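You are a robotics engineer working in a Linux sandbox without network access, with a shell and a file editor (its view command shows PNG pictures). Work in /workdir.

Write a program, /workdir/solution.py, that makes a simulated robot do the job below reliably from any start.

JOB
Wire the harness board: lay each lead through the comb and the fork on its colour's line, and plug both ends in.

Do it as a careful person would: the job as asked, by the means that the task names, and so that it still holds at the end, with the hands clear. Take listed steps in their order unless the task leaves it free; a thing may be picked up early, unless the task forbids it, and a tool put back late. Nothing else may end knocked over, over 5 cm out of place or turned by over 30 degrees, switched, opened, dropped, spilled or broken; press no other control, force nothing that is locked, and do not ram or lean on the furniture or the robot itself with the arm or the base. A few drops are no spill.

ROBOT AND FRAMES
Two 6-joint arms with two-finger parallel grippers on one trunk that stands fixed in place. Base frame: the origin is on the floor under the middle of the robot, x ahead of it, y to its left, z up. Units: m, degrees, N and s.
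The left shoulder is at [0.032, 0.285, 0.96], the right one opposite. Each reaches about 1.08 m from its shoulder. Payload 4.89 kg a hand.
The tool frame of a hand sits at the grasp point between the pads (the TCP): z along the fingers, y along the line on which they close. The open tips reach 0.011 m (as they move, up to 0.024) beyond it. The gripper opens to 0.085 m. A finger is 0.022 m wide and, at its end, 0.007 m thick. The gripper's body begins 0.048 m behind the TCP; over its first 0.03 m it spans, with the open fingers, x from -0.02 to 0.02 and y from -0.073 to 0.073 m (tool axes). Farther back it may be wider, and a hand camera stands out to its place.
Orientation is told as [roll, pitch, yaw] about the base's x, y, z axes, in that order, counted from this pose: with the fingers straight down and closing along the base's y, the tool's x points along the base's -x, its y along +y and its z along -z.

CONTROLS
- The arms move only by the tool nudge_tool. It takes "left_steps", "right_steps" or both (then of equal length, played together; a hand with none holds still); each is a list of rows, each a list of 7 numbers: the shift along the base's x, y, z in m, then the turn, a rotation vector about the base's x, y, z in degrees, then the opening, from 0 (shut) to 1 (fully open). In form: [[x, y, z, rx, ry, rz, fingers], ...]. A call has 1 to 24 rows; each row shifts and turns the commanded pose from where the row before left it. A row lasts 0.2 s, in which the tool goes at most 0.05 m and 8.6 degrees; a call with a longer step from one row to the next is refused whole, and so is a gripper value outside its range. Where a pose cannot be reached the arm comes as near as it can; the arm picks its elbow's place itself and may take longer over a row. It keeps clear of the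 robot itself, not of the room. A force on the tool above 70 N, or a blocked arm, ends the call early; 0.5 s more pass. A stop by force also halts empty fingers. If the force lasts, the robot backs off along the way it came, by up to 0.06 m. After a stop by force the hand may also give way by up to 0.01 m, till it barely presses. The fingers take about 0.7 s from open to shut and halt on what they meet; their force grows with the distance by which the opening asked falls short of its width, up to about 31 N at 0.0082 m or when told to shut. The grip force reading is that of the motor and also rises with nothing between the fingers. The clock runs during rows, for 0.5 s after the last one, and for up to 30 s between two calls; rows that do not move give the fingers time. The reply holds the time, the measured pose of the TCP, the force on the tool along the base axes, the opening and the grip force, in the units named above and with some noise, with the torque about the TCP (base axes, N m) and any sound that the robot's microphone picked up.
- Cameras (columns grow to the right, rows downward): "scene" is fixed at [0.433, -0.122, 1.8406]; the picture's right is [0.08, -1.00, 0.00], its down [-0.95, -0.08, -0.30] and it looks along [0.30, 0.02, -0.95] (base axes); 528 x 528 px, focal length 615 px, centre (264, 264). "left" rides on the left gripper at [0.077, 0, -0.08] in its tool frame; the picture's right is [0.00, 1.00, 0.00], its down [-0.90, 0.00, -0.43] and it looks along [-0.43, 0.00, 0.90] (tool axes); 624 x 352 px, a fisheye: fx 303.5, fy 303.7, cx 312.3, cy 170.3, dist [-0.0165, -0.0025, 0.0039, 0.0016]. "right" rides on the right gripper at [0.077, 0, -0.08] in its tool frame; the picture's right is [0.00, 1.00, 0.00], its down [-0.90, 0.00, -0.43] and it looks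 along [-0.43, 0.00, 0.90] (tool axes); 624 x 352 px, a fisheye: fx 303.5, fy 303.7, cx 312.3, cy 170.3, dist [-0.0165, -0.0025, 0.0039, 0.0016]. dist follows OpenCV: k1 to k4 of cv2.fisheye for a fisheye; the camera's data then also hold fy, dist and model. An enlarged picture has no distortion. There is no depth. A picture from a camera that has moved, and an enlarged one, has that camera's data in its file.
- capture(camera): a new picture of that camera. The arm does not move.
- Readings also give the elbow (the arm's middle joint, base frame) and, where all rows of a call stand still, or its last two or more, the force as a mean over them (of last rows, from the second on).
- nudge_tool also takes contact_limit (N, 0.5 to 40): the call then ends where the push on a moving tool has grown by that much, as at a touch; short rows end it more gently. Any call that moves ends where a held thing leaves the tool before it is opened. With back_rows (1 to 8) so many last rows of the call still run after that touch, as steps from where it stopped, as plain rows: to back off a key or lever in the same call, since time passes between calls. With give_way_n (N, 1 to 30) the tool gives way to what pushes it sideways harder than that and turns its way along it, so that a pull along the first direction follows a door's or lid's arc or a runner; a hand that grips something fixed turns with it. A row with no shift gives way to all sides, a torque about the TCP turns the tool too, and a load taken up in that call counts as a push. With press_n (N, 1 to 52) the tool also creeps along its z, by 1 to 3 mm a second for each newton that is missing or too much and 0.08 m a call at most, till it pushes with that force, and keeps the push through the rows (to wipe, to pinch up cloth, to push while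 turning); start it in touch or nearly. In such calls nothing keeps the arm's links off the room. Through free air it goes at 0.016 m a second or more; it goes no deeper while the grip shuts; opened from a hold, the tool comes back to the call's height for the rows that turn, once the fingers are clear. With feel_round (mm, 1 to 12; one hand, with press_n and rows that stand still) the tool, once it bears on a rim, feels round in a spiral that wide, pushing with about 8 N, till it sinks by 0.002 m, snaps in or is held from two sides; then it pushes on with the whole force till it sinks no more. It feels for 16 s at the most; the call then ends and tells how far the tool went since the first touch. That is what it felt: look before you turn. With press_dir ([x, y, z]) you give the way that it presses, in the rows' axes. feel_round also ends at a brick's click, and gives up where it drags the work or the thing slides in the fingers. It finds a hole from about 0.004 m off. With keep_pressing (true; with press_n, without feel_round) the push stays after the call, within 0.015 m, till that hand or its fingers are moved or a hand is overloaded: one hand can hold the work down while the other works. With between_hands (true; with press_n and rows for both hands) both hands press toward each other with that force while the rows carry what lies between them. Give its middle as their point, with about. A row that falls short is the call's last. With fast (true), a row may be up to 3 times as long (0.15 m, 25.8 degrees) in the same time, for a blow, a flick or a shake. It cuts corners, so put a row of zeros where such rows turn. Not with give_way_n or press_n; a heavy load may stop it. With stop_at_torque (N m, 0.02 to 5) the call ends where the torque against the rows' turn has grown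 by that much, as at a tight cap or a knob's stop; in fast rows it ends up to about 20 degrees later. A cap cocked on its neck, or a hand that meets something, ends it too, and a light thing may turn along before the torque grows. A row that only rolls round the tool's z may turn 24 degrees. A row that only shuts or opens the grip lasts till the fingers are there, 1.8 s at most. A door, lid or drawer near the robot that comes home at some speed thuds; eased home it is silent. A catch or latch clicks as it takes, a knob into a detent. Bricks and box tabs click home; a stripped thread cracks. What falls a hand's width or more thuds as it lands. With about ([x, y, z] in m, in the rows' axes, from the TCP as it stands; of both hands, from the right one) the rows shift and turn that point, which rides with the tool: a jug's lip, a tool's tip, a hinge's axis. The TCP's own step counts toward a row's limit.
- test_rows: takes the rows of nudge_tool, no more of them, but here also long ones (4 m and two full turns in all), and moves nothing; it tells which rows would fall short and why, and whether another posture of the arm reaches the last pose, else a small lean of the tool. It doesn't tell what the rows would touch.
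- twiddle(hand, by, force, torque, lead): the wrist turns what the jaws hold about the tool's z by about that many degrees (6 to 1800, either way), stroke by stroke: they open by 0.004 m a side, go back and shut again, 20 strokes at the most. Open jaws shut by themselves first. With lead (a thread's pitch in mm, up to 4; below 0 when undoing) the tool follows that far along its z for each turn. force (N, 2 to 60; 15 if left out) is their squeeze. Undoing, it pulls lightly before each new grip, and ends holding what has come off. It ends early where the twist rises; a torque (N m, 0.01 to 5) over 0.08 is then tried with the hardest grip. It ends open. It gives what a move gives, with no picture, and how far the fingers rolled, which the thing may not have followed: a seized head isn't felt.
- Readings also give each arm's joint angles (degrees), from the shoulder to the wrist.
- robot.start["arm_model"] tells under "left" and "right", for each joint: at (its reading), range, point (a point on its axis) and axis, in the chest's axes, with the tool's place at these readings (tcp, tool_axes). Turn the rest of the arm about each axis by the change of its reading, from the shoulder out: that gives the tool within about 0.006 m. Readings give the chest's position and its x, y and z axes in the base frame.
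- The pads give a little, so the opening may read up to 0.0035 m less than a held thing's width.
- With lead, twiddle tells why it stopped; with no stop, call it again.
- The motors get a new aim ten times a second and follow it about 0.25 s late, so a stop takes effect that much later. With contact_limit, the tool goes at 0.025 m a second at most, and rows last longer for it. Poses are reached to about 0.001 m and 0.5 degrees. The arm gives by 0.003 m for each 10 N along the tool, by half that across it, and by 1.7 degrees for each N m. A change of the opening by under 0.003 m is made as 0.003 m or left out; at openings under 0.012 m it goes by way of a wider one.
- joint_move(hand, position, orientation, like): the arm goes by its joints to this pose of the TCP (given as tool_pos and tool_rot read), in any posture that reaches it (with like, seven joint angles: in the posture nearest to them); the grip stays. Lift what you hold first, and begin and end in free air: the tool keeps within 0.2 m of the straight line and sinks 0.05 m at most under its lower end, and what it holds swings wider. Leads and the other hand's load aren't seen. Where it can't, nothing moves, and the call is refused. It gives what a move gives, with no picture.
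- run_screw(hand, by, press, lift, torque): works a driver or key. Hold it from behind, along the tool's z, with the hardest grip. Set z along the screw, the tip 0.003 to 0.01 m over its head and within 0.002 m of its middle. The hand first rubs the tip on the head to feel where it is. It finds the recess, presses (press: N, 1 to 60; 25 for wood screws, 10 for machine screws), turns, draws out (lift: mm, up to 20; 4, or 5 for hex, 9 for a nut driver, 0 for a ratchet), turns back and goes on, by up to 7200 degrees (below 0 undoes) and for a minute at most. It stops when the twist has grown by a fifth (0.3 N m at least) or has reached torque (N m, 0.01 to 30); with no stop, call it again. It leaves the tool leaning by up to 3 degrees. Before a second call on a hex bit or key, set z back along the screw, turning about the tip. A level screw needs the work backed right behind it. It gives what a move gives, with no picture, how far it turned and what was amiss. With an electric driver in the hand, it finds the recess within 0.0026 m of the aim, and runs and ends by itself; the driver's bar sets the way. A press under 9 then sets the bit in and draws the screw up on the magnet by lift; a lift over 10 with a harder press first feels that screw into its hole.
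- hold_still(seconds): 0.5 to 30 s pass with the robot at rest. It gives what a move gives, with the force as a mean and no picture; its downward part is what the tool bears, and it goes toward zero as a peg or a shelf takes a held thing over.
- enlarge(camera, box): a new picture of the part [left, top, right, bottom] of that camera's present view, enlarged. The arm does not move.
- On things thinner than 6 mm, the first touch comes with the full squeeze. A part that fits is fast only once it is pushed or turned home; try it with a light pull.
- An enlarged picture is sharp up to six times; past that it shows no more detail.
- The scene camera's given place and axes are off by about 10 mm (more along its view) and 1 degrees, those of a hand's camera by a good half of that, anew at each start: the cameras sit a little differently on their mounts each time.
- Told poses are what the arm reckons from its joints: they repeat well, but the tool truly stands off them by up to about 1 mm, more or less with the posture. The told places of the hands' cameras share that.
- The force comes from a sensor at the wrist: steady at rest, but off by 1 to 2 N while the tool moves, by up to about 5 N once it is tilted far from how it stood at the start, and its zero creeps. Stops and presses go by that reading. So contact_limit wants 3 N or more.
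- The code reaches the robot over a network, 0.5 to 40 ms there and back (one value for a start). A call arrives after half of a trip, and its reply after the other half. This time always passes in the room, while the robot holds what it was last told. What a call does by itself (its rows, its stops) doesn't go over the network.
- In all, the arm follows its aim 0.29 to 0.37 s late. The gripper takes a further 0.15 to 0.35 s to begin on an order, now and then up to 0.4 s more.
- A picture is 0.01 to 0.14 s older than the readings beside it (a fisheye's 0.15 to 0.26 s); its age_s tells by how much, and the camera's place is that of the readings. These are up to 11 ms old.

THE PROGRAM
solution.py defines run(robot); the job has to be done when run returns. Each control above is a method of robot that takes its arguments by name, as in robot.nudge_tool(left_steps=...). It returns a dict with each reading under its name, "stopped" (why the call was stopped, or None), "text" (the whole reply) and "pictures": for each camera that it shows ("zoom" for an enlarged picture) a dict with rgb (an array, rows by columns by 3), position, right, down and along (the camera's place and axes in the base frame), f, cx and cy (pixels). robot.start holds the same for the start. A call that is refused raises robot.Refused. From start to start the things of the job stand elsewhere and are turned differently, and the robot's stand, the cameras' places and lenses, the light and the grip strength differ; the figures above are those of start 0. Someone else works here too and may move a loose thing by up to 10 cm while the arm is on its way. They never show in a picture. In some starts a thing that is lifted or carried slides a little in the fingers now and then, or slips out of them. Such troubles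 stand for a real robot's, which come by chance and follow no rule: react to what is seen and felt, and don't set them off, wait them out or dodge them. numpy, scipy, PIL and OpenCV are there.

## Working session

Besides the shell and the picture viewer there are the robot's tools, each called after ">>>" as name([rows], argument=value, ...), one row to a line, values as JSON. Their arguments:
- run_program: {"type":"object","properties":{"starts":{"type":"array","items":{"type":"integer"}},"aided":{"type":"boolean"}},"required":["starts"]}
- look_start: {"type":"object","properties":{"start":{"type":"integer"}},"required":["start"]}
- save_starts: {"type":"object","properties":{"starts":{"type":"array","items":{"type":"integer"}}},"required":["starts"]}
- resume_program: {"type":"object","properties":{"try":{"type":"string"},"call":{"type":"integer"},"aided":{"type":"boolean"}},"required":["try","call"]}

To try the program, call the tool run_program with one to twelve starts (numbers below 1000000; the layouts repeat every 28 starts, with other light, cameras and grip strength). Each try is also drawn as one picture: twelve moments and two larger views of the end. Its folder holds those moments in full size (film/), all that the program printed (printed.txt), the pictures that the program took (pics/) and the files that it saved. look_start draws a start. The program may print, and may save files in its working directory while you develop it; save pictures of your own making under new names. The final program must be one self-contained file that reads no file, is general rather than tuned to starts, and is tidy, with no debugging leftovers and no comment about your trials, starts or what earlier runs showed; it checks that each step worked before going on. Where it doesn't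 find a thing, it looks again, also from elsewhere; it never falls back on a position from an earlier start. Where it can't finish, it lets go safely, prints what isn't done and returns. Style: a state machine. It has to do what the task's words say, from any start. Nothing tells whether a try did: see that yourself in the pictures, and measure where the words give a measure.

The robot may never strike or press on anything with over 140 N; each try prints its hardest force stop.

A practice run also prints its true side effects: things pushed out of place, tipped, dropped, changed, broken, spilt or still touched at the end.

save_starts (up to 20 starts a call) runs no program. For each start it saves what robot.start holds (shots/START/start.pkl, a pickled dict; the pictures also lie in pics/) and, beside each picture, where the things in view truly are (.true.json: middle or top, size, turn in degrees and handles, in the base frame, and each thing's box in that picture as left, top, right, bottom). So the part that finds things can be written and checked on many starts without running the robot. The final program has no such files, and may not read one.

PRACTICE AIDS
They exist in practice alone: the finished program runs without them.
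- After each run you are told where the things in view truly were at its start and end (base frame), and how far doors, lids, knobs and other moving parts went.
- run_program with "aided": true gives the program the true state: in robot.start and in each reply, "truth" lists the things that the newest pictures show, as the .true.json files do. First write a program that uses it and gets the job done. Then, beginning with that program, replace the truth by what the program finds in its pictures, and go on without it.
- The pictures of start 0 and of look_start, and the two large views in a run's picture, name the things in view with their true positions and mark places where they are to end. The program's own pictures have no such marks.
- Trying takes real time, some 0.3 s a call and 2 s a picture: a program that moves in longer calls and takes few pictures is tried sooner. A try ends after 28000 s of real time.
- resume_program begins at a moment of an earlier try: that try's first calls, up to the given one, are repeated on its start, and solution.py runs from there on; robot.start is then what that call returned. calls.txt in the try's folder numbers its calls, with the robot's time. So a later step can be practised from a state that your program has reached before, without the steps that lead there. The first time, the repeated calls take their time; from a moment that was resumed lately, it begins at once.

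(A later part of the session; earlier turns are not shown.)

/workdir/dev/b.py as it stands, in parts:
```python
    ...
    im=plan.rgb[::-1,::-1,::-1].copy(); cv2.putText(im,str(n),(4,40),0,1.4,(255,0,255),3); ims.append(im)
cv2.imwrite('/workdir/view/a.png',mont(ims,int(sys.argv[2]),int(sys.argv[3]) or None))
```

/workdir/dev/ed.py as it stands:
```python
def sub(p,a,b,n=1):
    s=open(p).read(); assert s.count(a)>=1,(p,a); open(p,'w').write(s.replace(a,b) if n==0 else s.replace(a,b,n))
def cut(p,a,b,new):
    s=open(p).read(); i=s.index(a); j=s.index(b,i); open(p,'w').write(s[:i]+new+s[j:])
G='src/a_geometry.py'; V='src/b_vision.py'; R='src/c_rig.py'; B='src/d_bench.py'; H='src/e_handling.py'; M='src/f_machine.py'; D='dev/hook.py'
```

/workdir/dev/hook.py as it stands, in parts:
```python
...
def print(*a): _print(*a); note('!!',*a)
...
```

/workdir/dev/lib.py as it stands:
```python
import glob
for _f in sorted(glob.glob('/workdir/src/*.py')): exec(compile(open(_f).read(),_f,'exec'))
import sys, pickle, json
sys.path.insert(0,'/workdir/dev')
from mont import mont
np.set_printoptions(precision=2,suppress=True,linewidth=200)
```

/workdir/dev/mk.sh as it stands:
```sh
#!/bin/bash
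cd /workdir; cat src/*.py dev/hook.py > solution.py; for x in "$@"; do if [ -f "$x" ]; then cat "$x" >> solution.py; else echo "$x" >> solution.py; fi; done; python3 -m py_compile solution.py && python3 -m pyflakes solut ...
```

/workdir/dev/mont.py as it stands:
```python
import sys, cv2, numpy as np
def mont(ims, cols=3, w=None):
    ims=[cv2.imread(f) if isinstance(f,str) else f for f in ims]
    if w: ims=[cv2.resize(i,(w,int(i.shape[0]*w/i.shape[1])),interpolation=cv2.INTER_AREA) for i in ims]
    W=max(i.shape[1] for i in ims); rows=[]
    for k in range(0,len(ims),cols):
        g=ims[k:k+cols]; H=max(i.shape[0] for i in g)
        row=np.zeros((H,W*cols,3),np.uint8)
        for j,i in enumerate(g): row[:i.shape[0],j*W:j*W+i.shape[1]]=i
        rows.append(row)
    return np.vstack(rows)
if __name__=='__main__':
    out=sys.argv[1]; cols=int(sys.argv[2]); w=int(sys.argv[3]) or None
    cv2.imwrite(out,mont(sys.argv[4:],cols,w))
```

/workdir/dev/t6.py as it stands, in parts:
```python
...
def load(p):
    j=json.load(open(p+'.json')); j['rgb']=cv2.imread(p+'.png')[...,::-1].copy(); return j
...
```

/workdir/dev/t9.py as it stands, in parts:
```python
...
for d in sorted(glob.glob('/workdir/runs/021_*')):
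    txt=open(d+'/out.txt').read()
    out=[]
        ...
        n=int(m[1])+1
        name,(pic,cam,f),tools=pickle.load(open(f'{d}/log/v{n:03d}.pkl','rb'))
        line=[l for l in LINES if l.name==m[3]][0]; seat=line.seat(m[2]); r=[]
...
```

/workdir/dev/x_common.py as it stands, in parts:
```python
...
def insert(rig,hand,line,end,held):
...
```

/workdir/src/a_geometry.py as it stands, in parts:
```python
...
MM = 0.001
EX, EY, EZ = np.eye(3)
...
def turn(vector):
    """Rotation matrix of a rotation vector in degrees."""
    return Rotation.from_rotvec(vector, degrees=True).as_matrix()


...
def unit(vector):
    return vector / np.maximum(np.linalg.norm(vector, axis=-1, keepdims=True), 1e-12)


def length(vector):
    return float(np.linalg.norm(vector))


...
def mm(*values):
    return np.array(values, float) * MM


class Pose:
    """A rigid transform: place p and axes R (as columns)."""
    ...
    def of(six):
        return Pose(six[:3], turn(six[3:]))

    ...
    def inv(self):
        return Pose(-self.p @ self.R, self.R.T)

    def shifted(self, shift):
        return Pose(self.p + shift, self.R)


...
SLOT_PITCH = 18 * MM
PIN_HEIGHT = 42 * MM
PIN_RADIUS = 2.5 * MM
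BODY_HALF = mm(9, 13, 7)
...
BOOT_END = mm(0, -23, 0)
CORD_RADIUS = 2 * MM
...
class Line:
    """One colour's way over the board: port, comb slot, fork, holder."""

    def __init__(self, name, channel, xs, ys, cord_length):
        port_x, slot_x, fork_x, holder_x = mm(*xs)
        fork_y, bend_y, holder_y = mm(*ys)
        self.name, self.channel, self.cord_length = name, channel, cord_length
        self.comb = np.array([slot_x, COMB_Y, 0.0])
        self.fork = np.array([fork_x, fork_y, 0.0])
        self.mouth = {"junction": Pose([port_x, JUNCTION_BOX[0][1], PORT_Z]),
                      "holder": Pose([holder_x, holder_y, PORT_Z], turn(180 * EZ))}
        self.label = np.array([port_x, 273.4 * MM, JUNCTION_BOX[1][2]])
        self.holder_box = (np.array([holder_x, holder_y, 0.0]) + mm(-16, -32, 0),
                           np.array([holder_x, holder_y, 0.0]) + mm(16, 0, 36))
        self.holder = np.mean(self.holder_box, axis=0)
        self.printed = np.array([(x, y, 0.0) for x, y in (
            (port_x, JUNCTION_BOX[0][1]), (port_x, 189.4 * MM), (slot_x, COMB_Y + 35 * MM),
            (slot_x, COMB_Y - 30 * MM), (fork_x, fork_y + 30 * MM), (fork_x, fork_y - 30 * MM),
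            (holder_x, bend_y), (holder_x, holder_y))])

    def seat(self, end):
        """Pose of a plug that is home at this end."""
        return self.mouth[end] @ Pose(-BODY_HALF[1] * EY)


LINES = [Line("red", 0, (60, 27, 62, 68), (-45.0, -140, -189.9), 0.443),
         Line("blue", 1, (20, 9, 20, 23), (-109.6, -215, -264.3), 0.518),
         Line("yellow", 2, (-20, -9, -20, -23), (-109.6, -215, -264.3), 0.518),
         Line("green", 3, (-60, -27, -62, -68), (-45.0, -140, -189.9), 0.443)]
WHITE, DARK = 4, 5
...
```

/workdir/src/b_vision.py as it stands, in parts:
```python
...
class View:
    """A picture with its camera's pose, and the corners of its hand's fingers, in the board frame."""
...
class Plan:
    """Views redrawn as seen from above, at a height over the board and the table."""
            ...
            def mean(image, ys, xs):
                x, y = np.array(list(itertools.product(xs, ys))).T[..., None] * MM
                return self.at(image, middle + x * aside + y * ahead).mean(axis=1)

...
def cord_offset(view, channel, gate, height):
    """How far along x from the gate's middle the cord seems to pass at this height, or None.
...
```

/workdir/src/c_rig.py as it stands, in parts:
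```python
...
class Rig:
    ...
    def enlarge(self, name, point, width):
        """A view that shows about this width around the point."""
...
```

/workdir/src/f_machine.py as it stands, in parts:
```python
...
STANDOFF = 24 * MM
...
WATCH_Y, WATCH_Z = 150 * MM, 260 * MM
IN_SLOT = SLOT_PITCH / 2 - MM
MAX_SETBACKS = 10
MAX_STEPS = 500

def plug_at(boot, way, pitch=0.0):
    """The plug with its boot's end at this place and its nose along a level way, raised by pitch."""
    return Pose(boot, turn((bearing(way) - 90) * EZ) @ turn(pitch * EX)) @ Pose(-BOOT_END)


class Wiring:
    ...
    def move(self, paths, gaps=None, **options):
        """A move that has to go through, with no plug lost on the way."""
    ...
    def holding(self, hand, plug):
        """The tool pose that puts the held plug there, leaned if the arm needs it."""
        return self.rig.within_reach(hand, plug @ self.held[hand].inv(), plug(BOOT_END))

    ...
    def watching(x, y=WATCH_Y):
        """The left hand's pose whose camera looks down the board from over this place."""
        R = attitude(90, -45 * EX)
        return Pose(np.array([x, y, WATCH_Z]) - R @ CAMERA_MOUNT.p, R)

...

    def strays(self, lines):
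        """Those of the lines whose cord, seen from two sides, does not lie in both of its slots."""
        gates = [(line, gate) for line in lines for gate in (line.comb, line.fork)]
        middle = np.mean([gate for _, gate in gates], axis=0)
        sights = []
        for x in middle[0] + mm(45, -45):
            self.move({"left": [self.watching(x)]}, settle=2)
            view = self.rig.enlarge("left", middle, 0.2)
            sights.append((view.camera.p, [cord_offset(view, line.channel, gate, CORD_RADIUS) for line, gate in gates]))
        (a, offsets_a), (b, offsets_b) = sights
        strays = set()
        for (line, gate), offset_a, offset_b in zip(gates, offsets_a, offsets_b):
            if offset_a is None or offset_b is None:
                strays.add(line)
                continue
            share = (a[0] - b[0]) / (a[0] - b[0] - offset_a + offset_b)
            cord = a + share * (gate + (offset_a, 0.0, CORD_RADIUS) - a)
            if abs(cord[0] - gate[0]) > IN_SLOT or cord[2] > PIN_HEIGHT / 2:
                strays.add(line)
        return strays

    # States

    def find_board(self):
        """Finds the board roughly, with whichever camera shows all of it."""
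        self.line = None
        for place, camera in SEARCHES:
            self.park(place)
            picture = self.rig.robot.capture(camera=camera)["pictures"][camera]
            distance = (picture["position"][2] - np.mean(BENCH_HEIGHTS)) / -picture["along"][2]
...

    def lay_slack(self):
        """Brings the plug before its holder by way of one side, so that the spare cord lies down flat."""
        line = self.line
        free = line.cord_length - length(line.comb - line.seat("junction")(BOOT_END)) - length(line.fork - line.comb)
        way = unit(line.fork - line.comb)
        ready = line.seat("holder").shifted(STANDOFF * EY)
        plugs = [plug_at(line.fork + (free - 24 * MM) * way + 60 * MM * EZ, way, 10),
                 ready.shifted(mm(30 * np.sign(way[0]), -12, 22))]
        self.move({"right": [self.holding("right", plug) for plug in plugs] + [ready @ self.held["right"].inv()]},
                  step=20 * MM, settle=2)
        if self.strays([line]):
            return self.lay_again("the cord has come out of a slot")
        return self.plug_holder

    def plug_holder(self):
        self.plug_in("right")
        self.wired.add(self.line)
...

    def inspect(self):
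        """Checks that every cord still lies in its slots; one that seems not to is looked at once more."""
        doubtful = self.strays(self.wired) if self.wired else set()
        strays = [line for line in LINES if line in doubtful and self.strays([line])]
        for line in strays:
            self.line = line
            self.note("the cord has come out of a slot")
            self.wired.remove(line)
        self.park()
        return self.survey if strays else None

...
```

>>> run_program(starts=[1,15,17,11,14,16])

```text
start 1: the program crashed; ended at 62 s after 55 calls; force stops 0; side effects: none; picture: runs/022_start1/film.png
truly, at the start (base frame, m): sensor lead middle [0.941, -0.028, 0.744]; lead plug middle [0.95, 0.216, 0.747], turned 0.0 degrees; lead plug middle [0.944, -0.271, 0.747], turned -171.0 degrees; sensor lead middle [0.947, 0.042, 0.743]; lead plug middle [0.905, 0.321, 0.747], turned 8.0 degrees; lead plug middle [0.984, -0.237, 0.747], turned -175.0 degrees; sensor lead middle [0.917, -0.155, 0.743]; lead plug middle [0.918, 0.127, 0.747], turned 0.0 degrees; lead plug middle [0.915, -0.437, 0.747], turned 180.0 degrees; sensor lead middle [0.643, -0.072, 0.743]; lead plug middle [0.638, 0.172, 0.747], turned 1.0 degrees; lead plug middle [0.648, -0.317, 0.747], turned -179.0 degrees
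truly, at the end (base frame, m): sensor lead middle [0.941, -0.028, 0.744]; lead plug middle [0.95, 0.216, 0.747], turned 0.0 degrees; lead plug middle [0.944, -0.271, 0.747], turned -171.0 degrees; sensor lead middle [0.947, 0.042, 0.743]; lead plug middle [0.905, 0.321, 0.747], turned 8.0 degrees; lead plug middle [0.984, -0.237, 0.747], turned -175.0 degrees; sensor lead middle [0.917, -0.155, 0.743]; lead plug middle [0.918, 0.127, 0.747], turned 0.0 degrees; lead plug middle [0.915, -0.437, 0.747], turned 180.0 degrees; sensor lead middle [0.713, -0.044, 0.756]; lead plug middle [0.718, 0.192, 0.772], turned 0.0 degrees; lead plug middle [0.626, -0.265, 0.748], turned 144.0 degrees
Traceback (most recent call last):
  File "solution.py", line 1764, in run
    MAIN(w) if MAIN else w.run()
    ~~~~^^^
  File "solution.py", line 1797, in MAIN
    try: w.run()
         ~~~~~^^
  File "solution.py", line 1204, in run
    state = state()
  File "solution.py", line 1733, in g
    return f(s,*a)
  File "solution.py", line 1779, in lay_slack
    side,psi,phi=VARS[which(self)][abs(line.fork[0])<0.04]
                 ~~~~~~~~~~~~~~~~~^^^^^^^^^^^^^^^^^^^^^^^^
TypeError: tuple indices must be integers or slices, not numpy.bool

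start 15: the program crashed; ended at 80 s after 64 calls; force stops 0; side effects: none; picture: runs/022_start15/film.png
truly, at the start (base frame, m): sensor lead middle [0.945, 0.039, 0.743]; lead plug middle [0.944, 0.284, 0.747], turned 0.0 degrees; lead plug middle [0.946, -0.205, 0.747], turned -180.0 degrees; sensor lead middle [0.978, 0.01, 0.743]; lead plug middle [0.992, 0.291, 0.747], turned -3.0 degrees; lead plug middle [0.963, -0.272, 0.747], turned 177.0 degrees; sensor lead middle [0.898, -0.096, 0.743]; lead plug middle [0.916, 0.186, 0.747], turned -8.0 degrees; lead plug middle [0.871, -0.376, 0.747], turned 168.0 degrees; sensor lead middle [0.655, 0.105, 0.743]; lead plug middle [0.638, 0.349, 0.747], turned 4.0 degrees; lead plug middle [0.671, -0.139, 0.747], turned -176.0 degrees
truly, at the end (base frame, m): sensor lead middle [0.945, 0.039, 0.743]; lead plug middle [0.944, 0.284, 0.747], turned 0.0 degrees; lead plug middle [0.946, -0.205, 0.747], turned -180.0 degrees; sensor lead middle [0.978, 0.01, 0.743]; lead plug middle [0.992, 0.291, 0.747], turned -3.0 degrees; lead plug middle [0.963, -0.272, 0.747], turned 177.0 degrees; sensor lead middle [0.898, -0.096, 0.743]; lead plug middle [0.916, 0.186, 0.747], turned -8.0 degrees; lead plug middle [0.871, -0.376, 0.747], turned 168.0 degrees; sensor lead middle [0.706, 0.008, 0.755]; lead plug middle [0.718, 0.242, 0.772], turned 1.0 degrees; lead plug middle [0.628, -0.219, 0.747], turned 157.0 degrees
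Traceback (most recent call last):
  File "solution.py", line 1764, in run
    MAIN(w) if MAIN else w.run()
    ~~~~^^^
  File "solution.py", line 1797, in MAIN
    try: w.run()
         ~~~~~^^
  File "solution.py", line 1204, in run
    state = state()
  File "solution.py", line 1733, in g
    return f(s,*a)
  File "solution.py", line 1779, in lay_slack
    side,psi,phi=VARS[which(self)][abs(line.fork[0])<0.04]
                 ~~~~~~~~~~~~~~~~~^^^^^^^^^^^^^^^^^^^^^^^^
TypeError: tuple indices must be integers or slices, not numpy.bool

start 17: the program crashed; ended at 81 s after 65 calls; force stops 0; side effects: none; picture: runs/022_start17/film.png
truly, at the start (base frame, m): sensor lead middle [0.945, -0.012, 0.743]; lead plug middle [0.945, 0.233, 0.747], turned 0.0 degrees; lead plug middle [0.945, -0.256, 0.747], turned -180.0 degrees; sensor lead middle [0.896, -0.123, 0.743]; lead plug middle [0.887, 0.159, 0.747], turned 2.0 degrees; lead plug middle [0.927, -0.403, 0.747], turned -175.0 degrees; sensor lead middle [0.909, 0.114, 0.743]; lead plug middle [0.892, 0.396, 0.747], turned 3.0 degrees; lead plug middle [0.922, -0.168, 0.747], turned -178.0 degrees; sensor lead middle [0.65, -0.061, 0.743]; lead plug middle [0.64, 0.183, 0.747], turned 2.0 degrees; lead plug middle [0.66, -0.305, 0.747], turned -178.0 degrees
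truly, at the end (base frame, m): sensor lead middle [0.945, -0.012, 0.743]; lead plug middle [0.945, 0.233, 0.747], turned 0.0 degrees; lead plug middle [0.945, -0.256, 0.747], turned -180.0 degrees; sensor lead middle [0.896, -0.123, 0.743]; lead plug middle [0.887, 0.159, 0.747], turned 2.0 degrees; lead plug middle [0.927, -0.403, 0.747], turned -175.0 degrees; sensor lead middle [0.909, 0.114, 0.743]; lead plug middle [0.892, 0.396, 0.747], turned 3.0 degrees; lead plug middle [0.922, -0.168, 0.747], turned -178.0 degrees; sensor lead middle [0.706, 0.007, 0.755]; lead plug middle [0.72, 0.241, 0.772], turned 5.0 degrees; lead plug middle [0.62, -0.218, 0.747], turned 153.0 degrees
Traceback (most recent call last):
  File "solution.py", line 1764, in run
    MAIN(w) if MAIN else w.run()
    ~~~~^^^
  File "solution.py", line 1797, in MAIN
    try: w.run()
         ~~~~~^^
  File "solution.py", line 1204, in run
    state = state()
  File "solution.py", line 1733, in g
    return f(s,*a)
  File "solution.py", line 1779, in lay_slack
    side,psi,phi=VARS[which(self)][abs(line.fork[0])<0.04]
                 ~~~~~~~~~~~~~~~~~^^^^^^^^^^^^^^^^^^^^^^^^
TypeError: tuple indices must be integers or slices, not numpy.bool

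start 11: the program crashed; ended at 63 s after 57 calls; force stops 0; side effects: none; picture: runs/022_start11/film.png
truly, at the start (base frame, m): sensor lead middle [0.944, 0.037, 0.743]; lead plug middle [0.941, 0.281, 0.747], turned 1.0 degrees; lead plug middle [0.948, -0.208, 0.747], turned -179.0 degrees; sensor lead middle [0.986, 0.079, 0.743]; lead plug middle [0.972, 0.36, 0.747], turned 3.0 degrees; lead plug middle [0.999, -0.203, 0.747], turned -177.0 degrees; sensor lead middle [0.886, -0.003, 0.743]; lead plug middle [0.884, 0.279, 0.747], turned 0.0 degrees; lead plug middle [0.888, -0.285, 0.747], turned -180.0 degrees; sensor lead middle [0.648, 0.021, 0.743]; lead plug middle [0.647, 0.265, 0.747], turned 0.0 degrees; lead plug middle [0.647, -0.224, 0.747], turned 180.0 degrees
truly, at the end (base frame, m): sensor lead middle [0.944, 0.037, 0.743]; lead plug middle [0.941, 0.281, 0.747], turned 1.0 degrees; lead plug middle [0.948, -0.208, 0.747], turned -179.0 degrees; sensor lead middle [0.986, 0.079, 0.743]; lead plug middle [0.972, 0.36, 0.747], turned 3.0 degrees; lead plug middle [0.999, -0.203, 0.747], turned -177.0 degrees; sensor lead middle [0.886, -0.003, 0.743]; lead plug middle [0.884, 0.279, 0.747], turned 0.0 degrees; lead plug middle [0.888, -0.285, 0.747], turned -180.0 degrees; sensor lead middle [0.707, 0.006, 0.755]; lead plug middle [0.72, 0.241, 0.772], turned 6.0 degrees; lead plug middle [0.629, -0.221, 0.747], turned 156.0 degrees
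Traceback (most recent call last):
  File "solution.py", line 1764, in run
    MAIN(w) if MAIN else w.run()
    ~~~~^^^
  File "solution.py", line 1797, in MAIN
    try: w.run()
         ~~~~~^^
  File "solution.py", line 1204, in run
    state = state()
  File "solution.py", line 1733, in g
    return f(s,*a)
  File "solution.py", line 1779, in lay_slack
    side,psi,phi=VARS[which(self)][abs(line.fork[0])<0.04]
                 ~~~~~~~~~~~~~~~~~^^^^^^^^^^^^^^^^^^^^^^^^
TypeError: tuple indices must be integers or slices, not numpy.bool

start 14: the program crashed; ended at 65 s after 55 calls; force stops 0; side effects: none; picture: runs/022_start14/film.png
truly, at the start (base frame, m): sensor lead middle [0.943, 0.0, 0.743]; lead plug middle [0.943, 0.244, 0.747], turned 0.0 degrees; lead plug middle [0.943, -0.245, 0.747], turned 180.0 degrees; sensor lead middle [0.959, 0.121, 0.743]; lead plug middle [0.953, 0.403, 0.747], turned 1.0 degrees; lead plug middle [0.964, -0.161, 0.747], turned -179.0 degrees; sensor lead middle [0.901, 0.04, 0.743]; lead plug middle [0.917, 0.322, 0.747], turned -3.0 degrees; lead plug middle [0.885, -0.241, 0.747], turned 177.0 degrees; sensor lead middle [0.637, -0.038, 0.743]; lead plug middle [0.63, 0.207, 0.747], turned 1.0 degrees; lead plug middle [0.643, -0.282, 0.747], turned -179.0 degrees
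truly, at the end (base frame, m): sensor lead middle [0.943, 0.0, 0.743]; lead plug middle [0.943, 0.244, 0.747], turned 0.0 degrees; lead plug middle [0.943, -0.245, 0.747], turned 180.0 degrees; sensor lead middle [0.959, 0.121, 0.743]; lead plug middle [0.953, 0.403, 0.747], turned 1.0 degrees; lead plug middle [0.964, -0.161, 0.747], turned -179.0 degrees; sensor lead middle [0.901, 0.04, 0.743]; lead plug middle [0.917, 0.322, 0.747], turned -3.0 degrees; lead plug middle [0.885, -0.241, 0.747], turned 177.0 degrees; sensor lead middle [0.716, 0.005, 0.756]; lead plug middle [0.718, 0.242, 0.771], turned 1.0 degrees; lead plug middle [0.646, -0.225, 0.749], turned 155.0 degrees
Traceback (most recent call last):
  File "solution.py", line 1764, in run
    MAIN(w) if MAIN else w.run()
    ~~~~^^^
  File "solution.py", line 1797, in MAIN
    try: w.run()
         ~~~~~^^
  File "solution.py", line 1204, in run
    state = state()
  File "solution.py", line 1733, in g
    return f(s,*a)
  File "solution.py", line 1779, in lay_slack
    side,psi,phi=VARS[which(self)][abs(line.fork[0])<0.04]
                 ~~~~~~~~~~~~~~~~~^^^^^^^^^^^^^^^^^^^^^^^^
TypeError: tuple indices must be integers or slices, not numpy.bool

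start 16: the program crashed; ended at 80 s after 65 calls; force stops 0; side effects: none; picture: runs/022_start16/film.png
truly, at the start (base frame, m): sensor lead middle [0.909, -0.108, 0.745]; lead plug middle [0.928, 0.132, 0.747], turned 4.0 degrees; lead plug middle [0.873, -0.348, 0.747], turned 175.0 degrees; sensor lead middle [0.971, -0.027, 0.743]; lead plug middle [0.978, 0.255, 0.747], turned -1.0 degrees; lead plug middle [0.964, -0.309, 0.747], turned 179.0 degrees; sensor lead middle [0.896, 0.07, 0.743]; lead plug middle [0.9, 0.351, 0.747], turned 0.0 degrees; lead plug middle [0.896, -0.211, 0.747], turned 177.0 degrees; sensor lead middle [0.649, 0.008, 0.743]; lead plug middle [0.64, 0.252, 0.747], turned 2.0 degrees; lead plug middle [0.656, -0.237, 0.747], turned -178.0 degrees
truly, at the end (base frame, m): sensor lead middle [0.909, -0.108, 0.745]; lead plug middle [0.928, 0.132, 0.747], turned 4.0 degrees; lead plug middle [0.873, -0.348, 0.747], turned 175.0 degrees; sensor lead middle [0.971, -0.027, 0.743]; lead plug middle [0.978, 0.255, 0.747], turned -1.0 degrees; lead plug middle [0.964, -0.309, 0.747], turned 179.0 degrees; sensor lead middle [0.896, 0.07, 0.743]; lead plug middle [0.9, 0.351, 0.747], turned 0.0 degrees; lead plug middle [0.896, -0.211, 0.747], turned 177.0 degrees; sensor lead middle [0.715, 0.005, 0.756]; lead plug middle [0.718, 0.242, 0.771], turned 0.0 degrees; lead plug middle [0.642, -0.223, 0.748], turned 154.0 degrees
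Traceback (most recent call last):
  File "solution.py", line 1764, in run
    MAIN(w) if MAIN else w.run()
    ~~~~^^^
  File "solution.py", line 1797, in MAIN
    try: w.run()
         ~~~~~^^
  File "solution.py", line 1204, in run
    state = state()
  File "solution.py", line 1733, in g
    return f(s,*a)
  File "solution.py", line 1779, in lay_slack
    side,psi,phi=VARS[which(self)][abs(line.fork[0])<0.04]
                 ~~~~~~~~~~~~~~~~~^^^^^^^^^^^^^^^^^^^^^^^^
TypeError: tuple indices must be integers or slices, not numpy.bool
```

```bash
cd /workdir && sed -i 's/\[abs(line.fork\[0\])<0.04\]/[int(abs(line.fork[0])<0.04)]/' dev/x7.py && grep -n "VARS\[" dev/x7.py && bash dev/mk.sh "ABORT=3" "TMAX=600" dev/x7.py && tail -5 solution.py
```

```text
9:    side,psi,phi=VARS[which(self)][int(abs(line.fork[0])<0.04)]
Wiring.lay_slack=lay_slack
def MAIN(w):
    try: w.run()
    finally:
        w.park(); v=w.rig.enlarge("scene",mm(0,0,0),0.62); note('END',v.n)
```

>>> run_program(starts=[1,15,17,11,14,16])

```text
start 1: the program ran to its end; ended at 304 s after 263 calls; force stops 0; side effects: none; picture: runs/023_start1/film.png
truly, at the start (base frame, m): sensor lead middle [0.941, -0.028, 0.744]; lead plug middle [0.95, 0.216, 0.747], turned 0.0 degrees; lead plug middle [0.944, -0.271, 0.747], turned -171.0 degrees; sensor lead middle [0.947, 0.042, 0.743]; lead plug middle [0.905, 0.321, 0.747], turned 8.0 degrees; lead plug middle [0.984, -0.237, 0.747], turned -175.0 degrees; sensor lead middle [0.917, -0.155, 0.743]; lead plug middle [0.918, 0.127, 0.747], turned 0.0 degrees; lead plug middle [0.915, -0.437, 0.747], turned 180.0 degrees; sensor lead middle [0.643, -0.072, 0.743]; lead plug middle [0.638, 0.172, 0.747], turned 1.0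 degrees; lead plug middle [0.648, -0.317, 0.747], turned -179.0 degrees
truly, at the end (base frame, m): sensor lead middle [0.83, -0.03, 0.759]; lead plug middle [0.838, 0.192, 0.772], turned 0.0 degrees; lead plug middle [0.846, -0.227, 0.772], turned 179.0 degrees; sensor lead middle [0.785, -0.073, 0.76]; lead plug middle [0.798, 0.192, 0.772], turned 0.0 degrees; lead plug middle [0.801, -0.302, 0.771], turned 180.0 degrees; sensor lead middle [0.769, -0.074, 0.758]; lead plug middle [0.758, 0.192, 0.772], turned 0.0 degrees; lead plug middle [0.755, -0.302, 0.771], turned 179.0 degrees; sensor lead middle [0.72, -0.031, 0.759]; lead plug middle [0.718, 0.192, 0.772], turned 0.0 degrees; lead plug middle [0.71, -0.227, 0.772], turned 180.0 degrees
All four leads are wired.

start 15: the program ran to its end; ended at 325 s after 268 calls; force stops 0; side effects: none; picture: runs/023_start15/film.png
truly, at the start (base frame, m): sensor lead middle [0.945, 0.039, 0.743]; lead plug middle [0.944, 0.284, 0.747], turned 0.0 degrees; lead plug middle [0.946, -0.205, 0.747], turned -180.0 degrees; sensor lead middle [0.978, 0.01, 0.743]; lead plug middle [0.992, 0.291, 0.747], turned -3.0 degrees; lead plug middle [0.963, -0.272, 0.747], turned 177.0 degrees; sensor lead middle [0.898, -0.096, 0.743]; lead plug middle [0.916, 0.186, 0.747], turned -8.0 degrees; lead plug middle [0.871, -0.376, 0.747], turned 168.0 degrees; sensor lead middle [0.655, 0.105, 0.743]; lead plug middle [0.638, 0.349, 0.747], turned 4.0 degrees; lead plug middle [0.671, -0.139, 0.747], turned -176.0 degrees
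truly, at the end (base frame, m): sensor lead middle [0.821, 0.018, 0.759]; lead plug middle [0.838, 0.242, 0.772], turned 0.0 degrees; lead plug middle [0.846, -0.177, 0.772], turned 180.0 degrees; sensor lead middle [0.788, -0.022, 0.76]; lead plug middle [0.798, 0.242, 0.772], turned 0.0 degrees; lead plug middle [0.801, -0.252, 0.772], turned -180.0 degrees; sensor lead middle [0.763, -0.02, 0.758]; lead plug middle [0.758, 0.242, 0.772], turned 0.0 degrees; lead plug middle [0.755, -0.252, 0.772], turned 180.0 degrees; sensor lead middle [0.731, 0.015, 0.759]; lead plug middle [0.718, 0.242, 0.772], turned 0.0 degrees; lead plug middle [0.71, -0.177, 0.772], turned 180.0 degrees
All four leads are wired.

start 17: the program ran to its end; ended at 352 s after 292 calls; force stops 0; side effects: none; picture: runs/023_start17/film.png
truly, at the start (base frame, m): sensor lead middle [0.945, -0.012, 0.743]; lead plug middle [0.945, 0.233, 0.747], turned 0.0 degrees; lead plug middle [0.945, -0.256, 0.747], turned -180.0 degrees; sensor lead middle [0.896, -0.123, 0.743]; lead plug middle [0.887, 0.159, 0.747], turned 2.0 degrees; lead plug middle [0.927, -0.403, 0.747], turned -175.0 degrees; sensor lead middle [0.909, 0.114, 0.743]; lead plug middle [0.892, 0.396, 0.747], turned 3.0 degrees; lead plug middle [0.922, -0.168, 0.747], turned -178.0 degrees; sensor lead middle [0.65, -0.061, 0.743]; lead plug middle [0.64, 0.183, 0.747], turned 2.0 degrees; lead plug middle [0.66, -0.305, 0.747], turned -178.0 degrees
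truly, at the end (base frame, m): sensor lead middle [0.838, 0.016, 0.759]; lead plug middle [0.838, 0.242, 0.771], turned 0.0 degrees; lead plug middle [0.846, -0.177, 0.772], turned 179.0 degrees; sensor lead middle [0.792, -0.021, 0.76]; lead plug middle [0.798, 0.242, 0.772], turned 0.0 degrees; lead plug middle [0.801, -0.252, 0.771], turned 180.0 degrees; sensor lead middle [0.766, -0.019, 0.762]; lead plug middle [0.758, 0.242, 0.771], turned 0.0 degrees; lead plug middle [0.755, -0.252, 0.771], turned -180.0 degrees; sensor lead middle [0.72, 0.019, 0.759]; lead plug middle [0.718, 0.242, 0.771], turned 1.0 degrees; lead plug middle [0.71, -0.177, 0.771], turned -179.0 degrees
blue: the cord has come out of a slot
All four leads are wired.

start 11: the program ran to its end; ended at 341 s after 297 calls; force stops 0; side effects: none; picture: runs/023_start11/film.png
truly, at the start (base frame, m): sensor lead middle [0.944, 0.037, 0.743]; lead plug middle [0.941, 0.281, 0.747], turned 1.0 degrees; lead plug middle [0.948, -0.208, 0.747], turned -179.0 degrees; sensor lead middle [0.986, 0.079, 0.743]; lead plug middle [0.972, 0.36, 0.747], turned 3.0 degrees; lead plug middle [0.999, -0.203, 0.747], turned -177.0 degrees; sensor lead middle [0.886, -0.003, 0.743]; lead plug middle [0.884, 0.279, 0.747], turned 0.0 degrees; lead plug middle [0.888, -0.285, 0.747], turned -180.0 degrees; sensor lead middle [0.648, 0.021, 0.743]; lead plug middle [0.647, 0.265, 0.747], turned 0.0 degrees; lead plug middle [0.647, -0.224, 0.747], turned 180.0 degrees
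truly, at the end (base frame, m): sensor lead middle [0.829, 0.021, 0.759]; lead plug middle [0.838, 0.242, 0.772], turned 0.0 degrees; lead plug middle [0.846, -0.177, 0.772], turned 180.0 degrees; sensor lead middle [0.78, -0.02, 0.76]; lead plug middle [0.798, 0.242, 0.772], turned 0.0 degrees; lead plug middle [0.801, -0.252, 0.772], turned 180.0 degrees; sensor lead middle [0.763, -0.02, 0.758]; lead plug middle [0.758, 0.242, 0.772], turned 0.0 degrees; lead plug middle [0.755, -0.252, 0.772], turned 180.0 degrees; sensor lead middle [0.72, 0.019, 0.759]; lead plug middle [0.718, 0.242, 0.772], turned 0.0 degrees; lead plug middle [0.71, -0.177, 0.772], turned 180.0 degrees
All four leads are wired.

start 14: the program ran to its end; ended at 345 s after 285 calls; force stops 0; side effects: none; picture: runs/023_start14/film.png
truly, at the start (base frame, m): sensor lead middle [0.943, 0.0, 0.743]; lead plug middle [0.943, 0.244, 0.747], turned 0.0 degrees; lead plug middle [0.943, -0.245, 0.747], turned 180.0 degrees; sensor lead middle [0.959, 0.121, 0.743]; lead plug middle [0.953, 0.403, 0.747], turned 1.0 degrees; lead plug middle [0.964, -0.161, 0.747], turned -179.0 degrees; sensor lead middle [0.901, 0.04, 0.743]; lead plug middle [0.917, 0.322, 0.747], turned -3.0 degrees; lead plug middle [0.885, -0.241, 0.747], turned 177.0 degrees; sensor lead middle [0.637, -0.038, 0.743]; lead plug middle [0.63, 0.207, 0.747], turned 1.0 degrees; lead plug middle [0.643, -0.282, 0.747], turned -179.0 degrees
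truly, at the end (base frame, m): sensor lead middle [0.829, 0.021, 0.759]; lead plug middle [0.838, 0.242, 0.772], turned 0.0 degrees; lead plug middle [0.846, -0.177, 0.771], turned 180.0 degrees; sensor lead middle [0.786, -0.018, 0.759]; lead plug middle [0.798, 0.242, 0.772], turned 0.0 degrees; lead plug middle [0.801, -0.252, 0.771], turned -180.0 degrees; sensor lead middle [0.763, -0.02, 0.758]; lead plug middle [0.758, 0.242, 0.771], turned 0.0 degrees; lead plug middle [0.755, -0.252, 0.771], turned 180.0 degrees; sensor lead middle [0.72, 0.019, 0.759]; lead plug middle [0.718, 0.241, 0.771], turned 1.0 degrees; lead plug middle [0.71, -0.177, 0.771], turned -180.0 degrees
All four leads are wired.

start 16: the program ran to its end; ended at 378 s after 307 calls; force stops 0; side effects: none; picture: runs/023_start16/film.png
truly, at the start (base frame, m): sensor lead middle [0.909, -0.108, 0.745]; lead plug middle [0.928, 0.132, 0.747], turned 4.0 degrees; lead plug middle [0.873, -0.348, 0.747], turned 175.0 degrees; sensor lead middle [0.971, -0.027, 0.743]; lead plug middle [0.978, 0.255, 0.747], turned -1.0 degrees; lead plug middle [0.964, -0.309, 0.747], turned 179.0 degrees; sensor lead middle [0.896, 0.07, 0.743]; lead plug middle [0.9, 0.351, 0.747], turned 0.0 degrees; lead plug middle [0.896, -0.211, 0.747], turned 177.0 degrees; sensor lead middle [0.649, 0.008, 0.743]; lead plug middle [0.64, 0.252, 0.747], turned 2.0 degrees; lead plug middle [0.656, -0.237, 0.747], turned -178.0 degrees
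truly, at the end (base frame, m): sensor lead middle [0.818, 0.026, 0.758]; lead plug middle [0.838, 0.241, 0.771], turned 0.0 degrees; lead plug middle [0.846, -0.177, 0.771], turned 180.0 degrees; sensor lead middle [0.793, -0.022, 0.765]; lead plug middle [0.798, 0.242, 0.771], turned -1.0 degrees; lead plug middle [0.781, -0.244, 0.762], turned 160.0 degrees; sensor lead middle [0.773, -0.014, 0.761]; lead plug middle [0.758, 0.242, 0.771], turned 0.0 degrees; lead plug middle [0.754, -0.252, 0.772], turned -178.0 degrees; sensor lead middle [0.73, 0.017, 0.759]; lead plug middle [0.718, 0.242, 0.771], turned 0.0 degrees; lead plug middle [0.71, -0.177, 0.772], turned 179.0 degrees
blue: the cord has come out of a slot
blue: the cord has come out of a slot
blue: the cord has come out of a slot
```

```bash
cd /workdir && cat > dev/ends.py <<'E'
"""ends.py RUN start start ... -> plan of the board at END"""
import sys,re; sys.path.insert(0,'/workdir/dev')
from lib import *
ims=[]
for s in sys.argv[2:]:
    d=f'/workdir/runs/{sys.argv[1]}_start{s}'
    n=int(re.findall(r'END (\d+)',open(d+'/out.txt').read())[-1])
    name,(pic,cam,f),tools=pickle.load(open(f'{d}/log/v{n:03d}.pkl','rb')); v=View(pic,Pose.of(cam),f)
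    v.hidden=lambda v=v: np.zeros(v.rgb.shape[:2],np.uint8)
    im=Plan([v],mm(-135,-310),mm(135,300),.004,0.7*MM).rgb[::-1,::-1,::-1].copy(); cv2.putText(im,s,(4,40),0,1.4,(255,0,255),3); ims.append(im)
cv2.imwrite('/workdir/view/a.png',mont(ims,2,None))
E
python3 dev/ends.py 023 1 15 17 11 14 16
```

```text
(no output)
```

View /workdir/view/a.png

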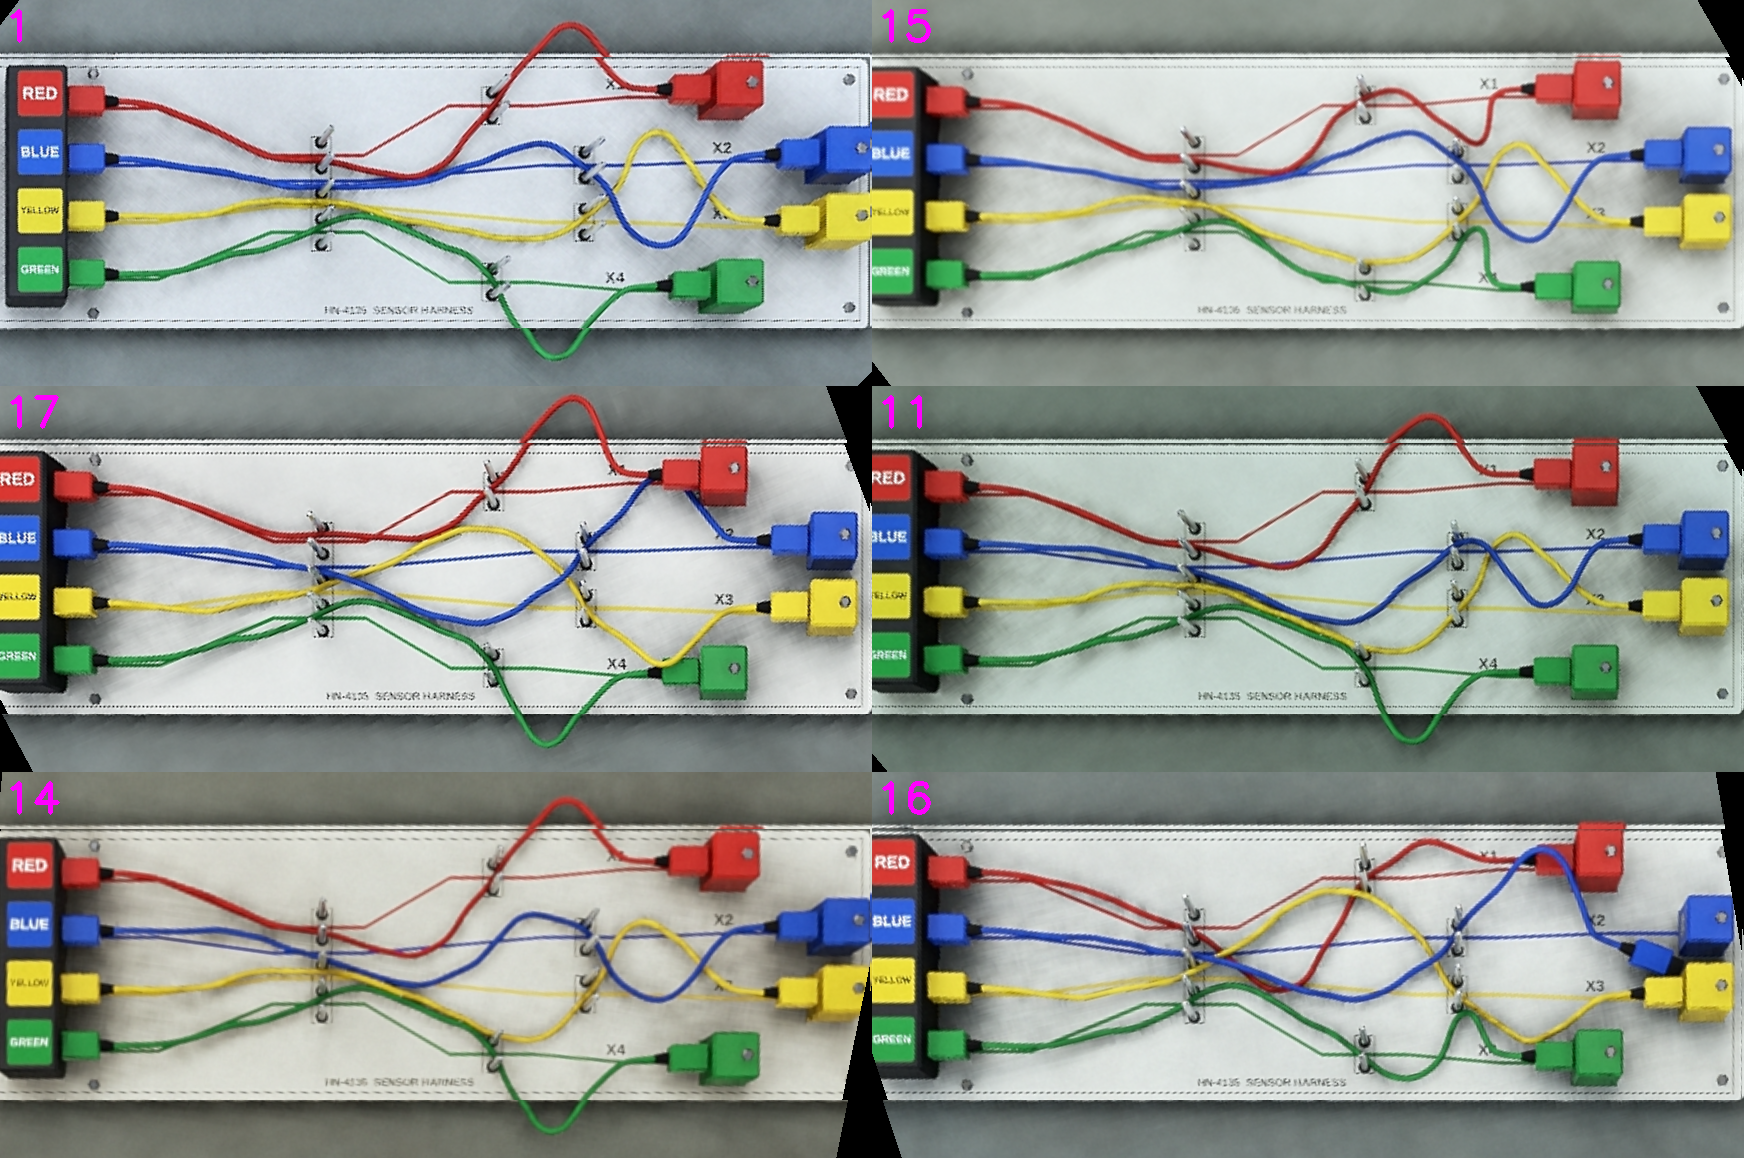

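```bash
cd /workdir && python3 - <<'E'
exec(open('dev/ed.py').read())
sub(G,'''    """One colour's way over the board: port, comb slot, fork, holder."""

    def __init__(self, name, channel, xs, ys, cord_length):''','''    """One colour's way over the board: port, comb slot, fork, holder.

    Beyond the fork, its spare cord has room at an angle to one side: the bow, counted toward x.
    """

    def __init__(self, name, channel, xs, ys, cord_length, bow):''')
sub(G,'''self.name, self.channel, self.cord_length = name, channel, cord_length''','''self.name, self.channel, self.cord_length, self.bow = name, channel, cord_length, bow''')
sub(G,"-140, -189.9), 0.443),","-140, -189.9), 0.443, 25),")
sub(G,'''(20, 9, 20, 23), (-109.6, -215, -264.3), 0.518)''','''(20, 9, 20, 23), (-109.6, -215, -264.3), 0.518, -10)''')
sub(G,'''(-20, -9, -20, -23), (-109.6, -215, -264.3), 0.518)''','''(-20, -9, -20, -23), (-109.6, -215, -264.3), 0.518, 10)''')
sub(G,"-140, -189.9), 0.443)]","-140, -189.9), 0.443, -25)]")
cut(M,'''    def lay_slack(self):''','''        if self.strays([line]):
            return self.lay_again''','''    def lay_slack(self):
        """Brings the plug before its holder, turned aside on the way so that the spare cord curls up behind it.

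        Pushed straight back, the cord would slide through the fork and arch out of the comb.
        """
        line = self.line
        free = line.cord_length - length(line.comb - line.seat("junction")(BOOT_END)) - length(line.fork - line.comb)
        way, side = unit(line.fork - line.comb), np.sign(line.bow)
        askew = turn(-45 * side * EZ) @ -EY
        ready = line.seat("holder").shifted(STANDOFF * EY)
        plugs = [plug_at(line.fork + (free - 24 * MM) * way + 60 * MM * EZ, way, 10),
                 plug_at(line.fork + 0.8 * free * turn(line.bow * EZ) @ -EY + 50 * MM * EZ, askew),
                 plug_at(ready(BOOT_END) + mm(15 * side, -8, 28), askew), ready.shifted(22 * MM * EZ)]
        self.move({"right": [self.holding("right", plug) for plug in plugs] + [ready @ self.held["right"].inv()]},
                  step=20 * MM, settle=2)
''')
cut(M,'''    def strays(self, lines):''','''    # States''','''    def strays(self, lines):
        """Those of the lines whose cord is not seen to lie in both of its slots.

        It takes two views to tell; more are taken while a pin or another cord may be in the way.
        """
        doubtful = [(line, gate) for line in lines for gate in (line.comb, line.fork)]
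        middle = np.mean([gate for _, gate in doubtful], axis=0)
        views = []
        for x in middle[0] + mm(45, -45, 0, 85):
            self.move({"left": [self.watching(x)]}, settle=2)
            views.append(self.rig.enlarge("left", middle, 0.2))
            doubtful = [(line, gate) for line, gate in doubtful
                        if not any(lies_in(view, views[-1], line.channel, gate) for view in views[:-1])]
            if not doubtful:
                break
        return {line for line, _ in doubtful}

''')
open(V,'a').write('''

def lies_in(a, b, channel, gate):
    """Whether two views from places side by side show the cord low between the gate's pins."""
    height = CORD_RADIUS
    for _ in range(2):
        offsets = [cord_offset(view, channel, gate, height) for view in (a, b)]
        if None in offsets:
            return False
        baseline = a.camera.p[0] - b.camera.p[0]
        share = baseline / (baseline - offsets[0] + offsets[1])
        cord = a.camera.p + share * (gate + (offsets[0], 0.0, height) - a.camera.p)
        height = np.clip(cord[2], 0.0, PIN_HEIGHT)
    return abs(cord[0] - gate[0]) < IN_SLOT and -8 * MM < cord[2] < PIN_HEIGHT / 2
''')
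sub(M,"IN_SLOT = SLOT_PITCH / 2 - MM\n","")
sub(G,"PIN_HEIGHT = 42 * MM\n","IN_SLOT = SLOT_PITCH / 2 - MM\nPIN_HEIGHT = 42 * MM\n")
cut(M,'''    def inspect(self):''','''        for line in strays:''','''    def inspect(self):
        """Checks that every cord still lies in its slots; one that seems not to is looked at once more."""
        doubtful = self.strays(self.wired) if self.wired else set()
        strays = [line for line in LINES if line in doubtful and self.strays([line])]
''')
E
cat > dev/t10.py <<'E'
import sys; sys.path.insert(0,'/workdir/dev')
from lib import *
import re,glob
def tri(a,b,channel,gate):
    height=CORD_RADIUS; out=[]
    for _ in range(2):
        offsets=[cord_offset(v,channel,gate,height) for v in (a,b)]
        if None in offsets: return None
        baseline=a.camera.p[0]-b.camera.p[0]; share=baseline/(baseline-offsets[0]+offsets[1])
        cord=a.camera.p+share*(gate+(offsets[0],0,height)-a.camera.p); height=np.clip(cord[2],0,PIN_HEIGHT)
    return '%.0f/%.0f'%((cord[0]-gate[0])*1e3,cord[2]*1e3)
def load(d,n):
    name,(pic,cam,f),tools=pickle.load(open(f'{d}/log/v{n:03d}.pkl','rb')); return View(pic,Pose.of(cam),f)
for d in sys.argv[1:]:
    d='/workdir/runs/'+d; txt=open(d+'/out.txt').read(); out=[]
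    for m in re.finditer(r'== n(\d+) t\d+ (lay_slack|inspect) ?(\w*)\n(.*?)(?===|\Z)',txt,re.S):
        ns=sorted({int(x) for x in re.findall(r'cord_offset n(\d+)',m[4])})
        if len(ns)<2: continue
        a,b=load(d,ns[0]),load(d,ns[1])
        out.append('n%d '%ns[0]+' '.join('%s:%s,%s'%(l.name[0],tri(a,b,l.channel,l.comb),tri(a,b,l.channel,l.fork)) for l in LINES if m[3] in ('',l.name)))
    print(d[-11:],' | '.join(out))
E
python3 dev/t10.py 021_start12 021_start18 018_start6 018_start10 023_start1 023_start15 023_start17 023_start16
```

```text
021_start12 n78 g:1/-7,-3/-5 | n183 y:2/2,4/15 | n236 r:-3/2,-6/3 | n309 b:-3/2,-6/9 | n326 b:-3/3,-7/9 | n343 b:-3/4,-6/10 | n383 b:-3/3,-6/10 | n400 b:-3/3,-6/10
021_start18 n78 g:1/-6,-2/5 | n137 y:2/5,3/18 | n200 r:-3/2,-5/3 | n271 b:-3/3,1/6 | n290 b:-2/5,-6/9 | n311 r:None,-7/7 b:-2/4,-3/1 y:2/2,2/-3 g:2/1,0/-0 | n350 r:-3/2,-5/5 | n391 r:-3/3,-5/3 | n412 r:-3/3,-5/2 b:-3/3,-2/5 y:2/5,3/1 g:2/4,-1/1
/018_start6 n63 g:3/2,-2/3 | n128 y:2/6,1/3 | n207 r:-3/1,-5/2 | n277 b:None,-0/6 | n294 b:-22/39,0/5 | n313 b:-2/4,-0/5 | n331 r:-2/3,-7/9 b:-2/3,-1/5 y:3/3,3/0 g:1/-5,1/1
018_start10 n88 g:-4/14,3/35 | n105 g:-3/5,-3/16 | n161 y:2/1,4/6 | n240 r:-3/2,-8/10 | n308 b:-40/5,-2/5 | n325 b:-3/2,-6/9 | n343 r:-3/0,-7/7 b:-3/-0,-3/1 y:2/1,3/-2 g:-3/1,-2/-0
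/023_start1 n60 g:-0/2,3/1 | n113 y:1/0,2/2 | n171 r:-2/-1,-2/10 | n236 b:-4/2,-0/-1 | n258 r:-4/3,1/4 b:-4/3,-1/-1 y:2/1,2/3 g:3/3,2/-2
023_start15 n69 g:3/1,-4/-1 | n122 y:1/-1,-4/-1 | n178 r:-4/2,2/-1 | n242 b:-4/2,2/-12 | n263 r:-3/0,3/-3 b:-4/4,2/14 y:1/-2,-4/-2 g:3/-1,-4/-3
023_start17 n70 g:2/2,4/2 | n123 y:3/4,4/5 | n188 b:-4/13,0/9 | n209 b:-4/13,-5/2 | n266 r:3/6,2/2 | n287 r:4/11,2/2 b:-4/12,2/8 y:4/5,1/-1 g:4/5,3/-1
023_start16 n70 g:2/2,-3/-2 | n127 r:-4/3,-4/1 | n192 y:2/3,-1/3 | n259 b:-5/15,-5/5 | n280 b:-0/8,20/11 | n303 b:-0/8,19/10
```

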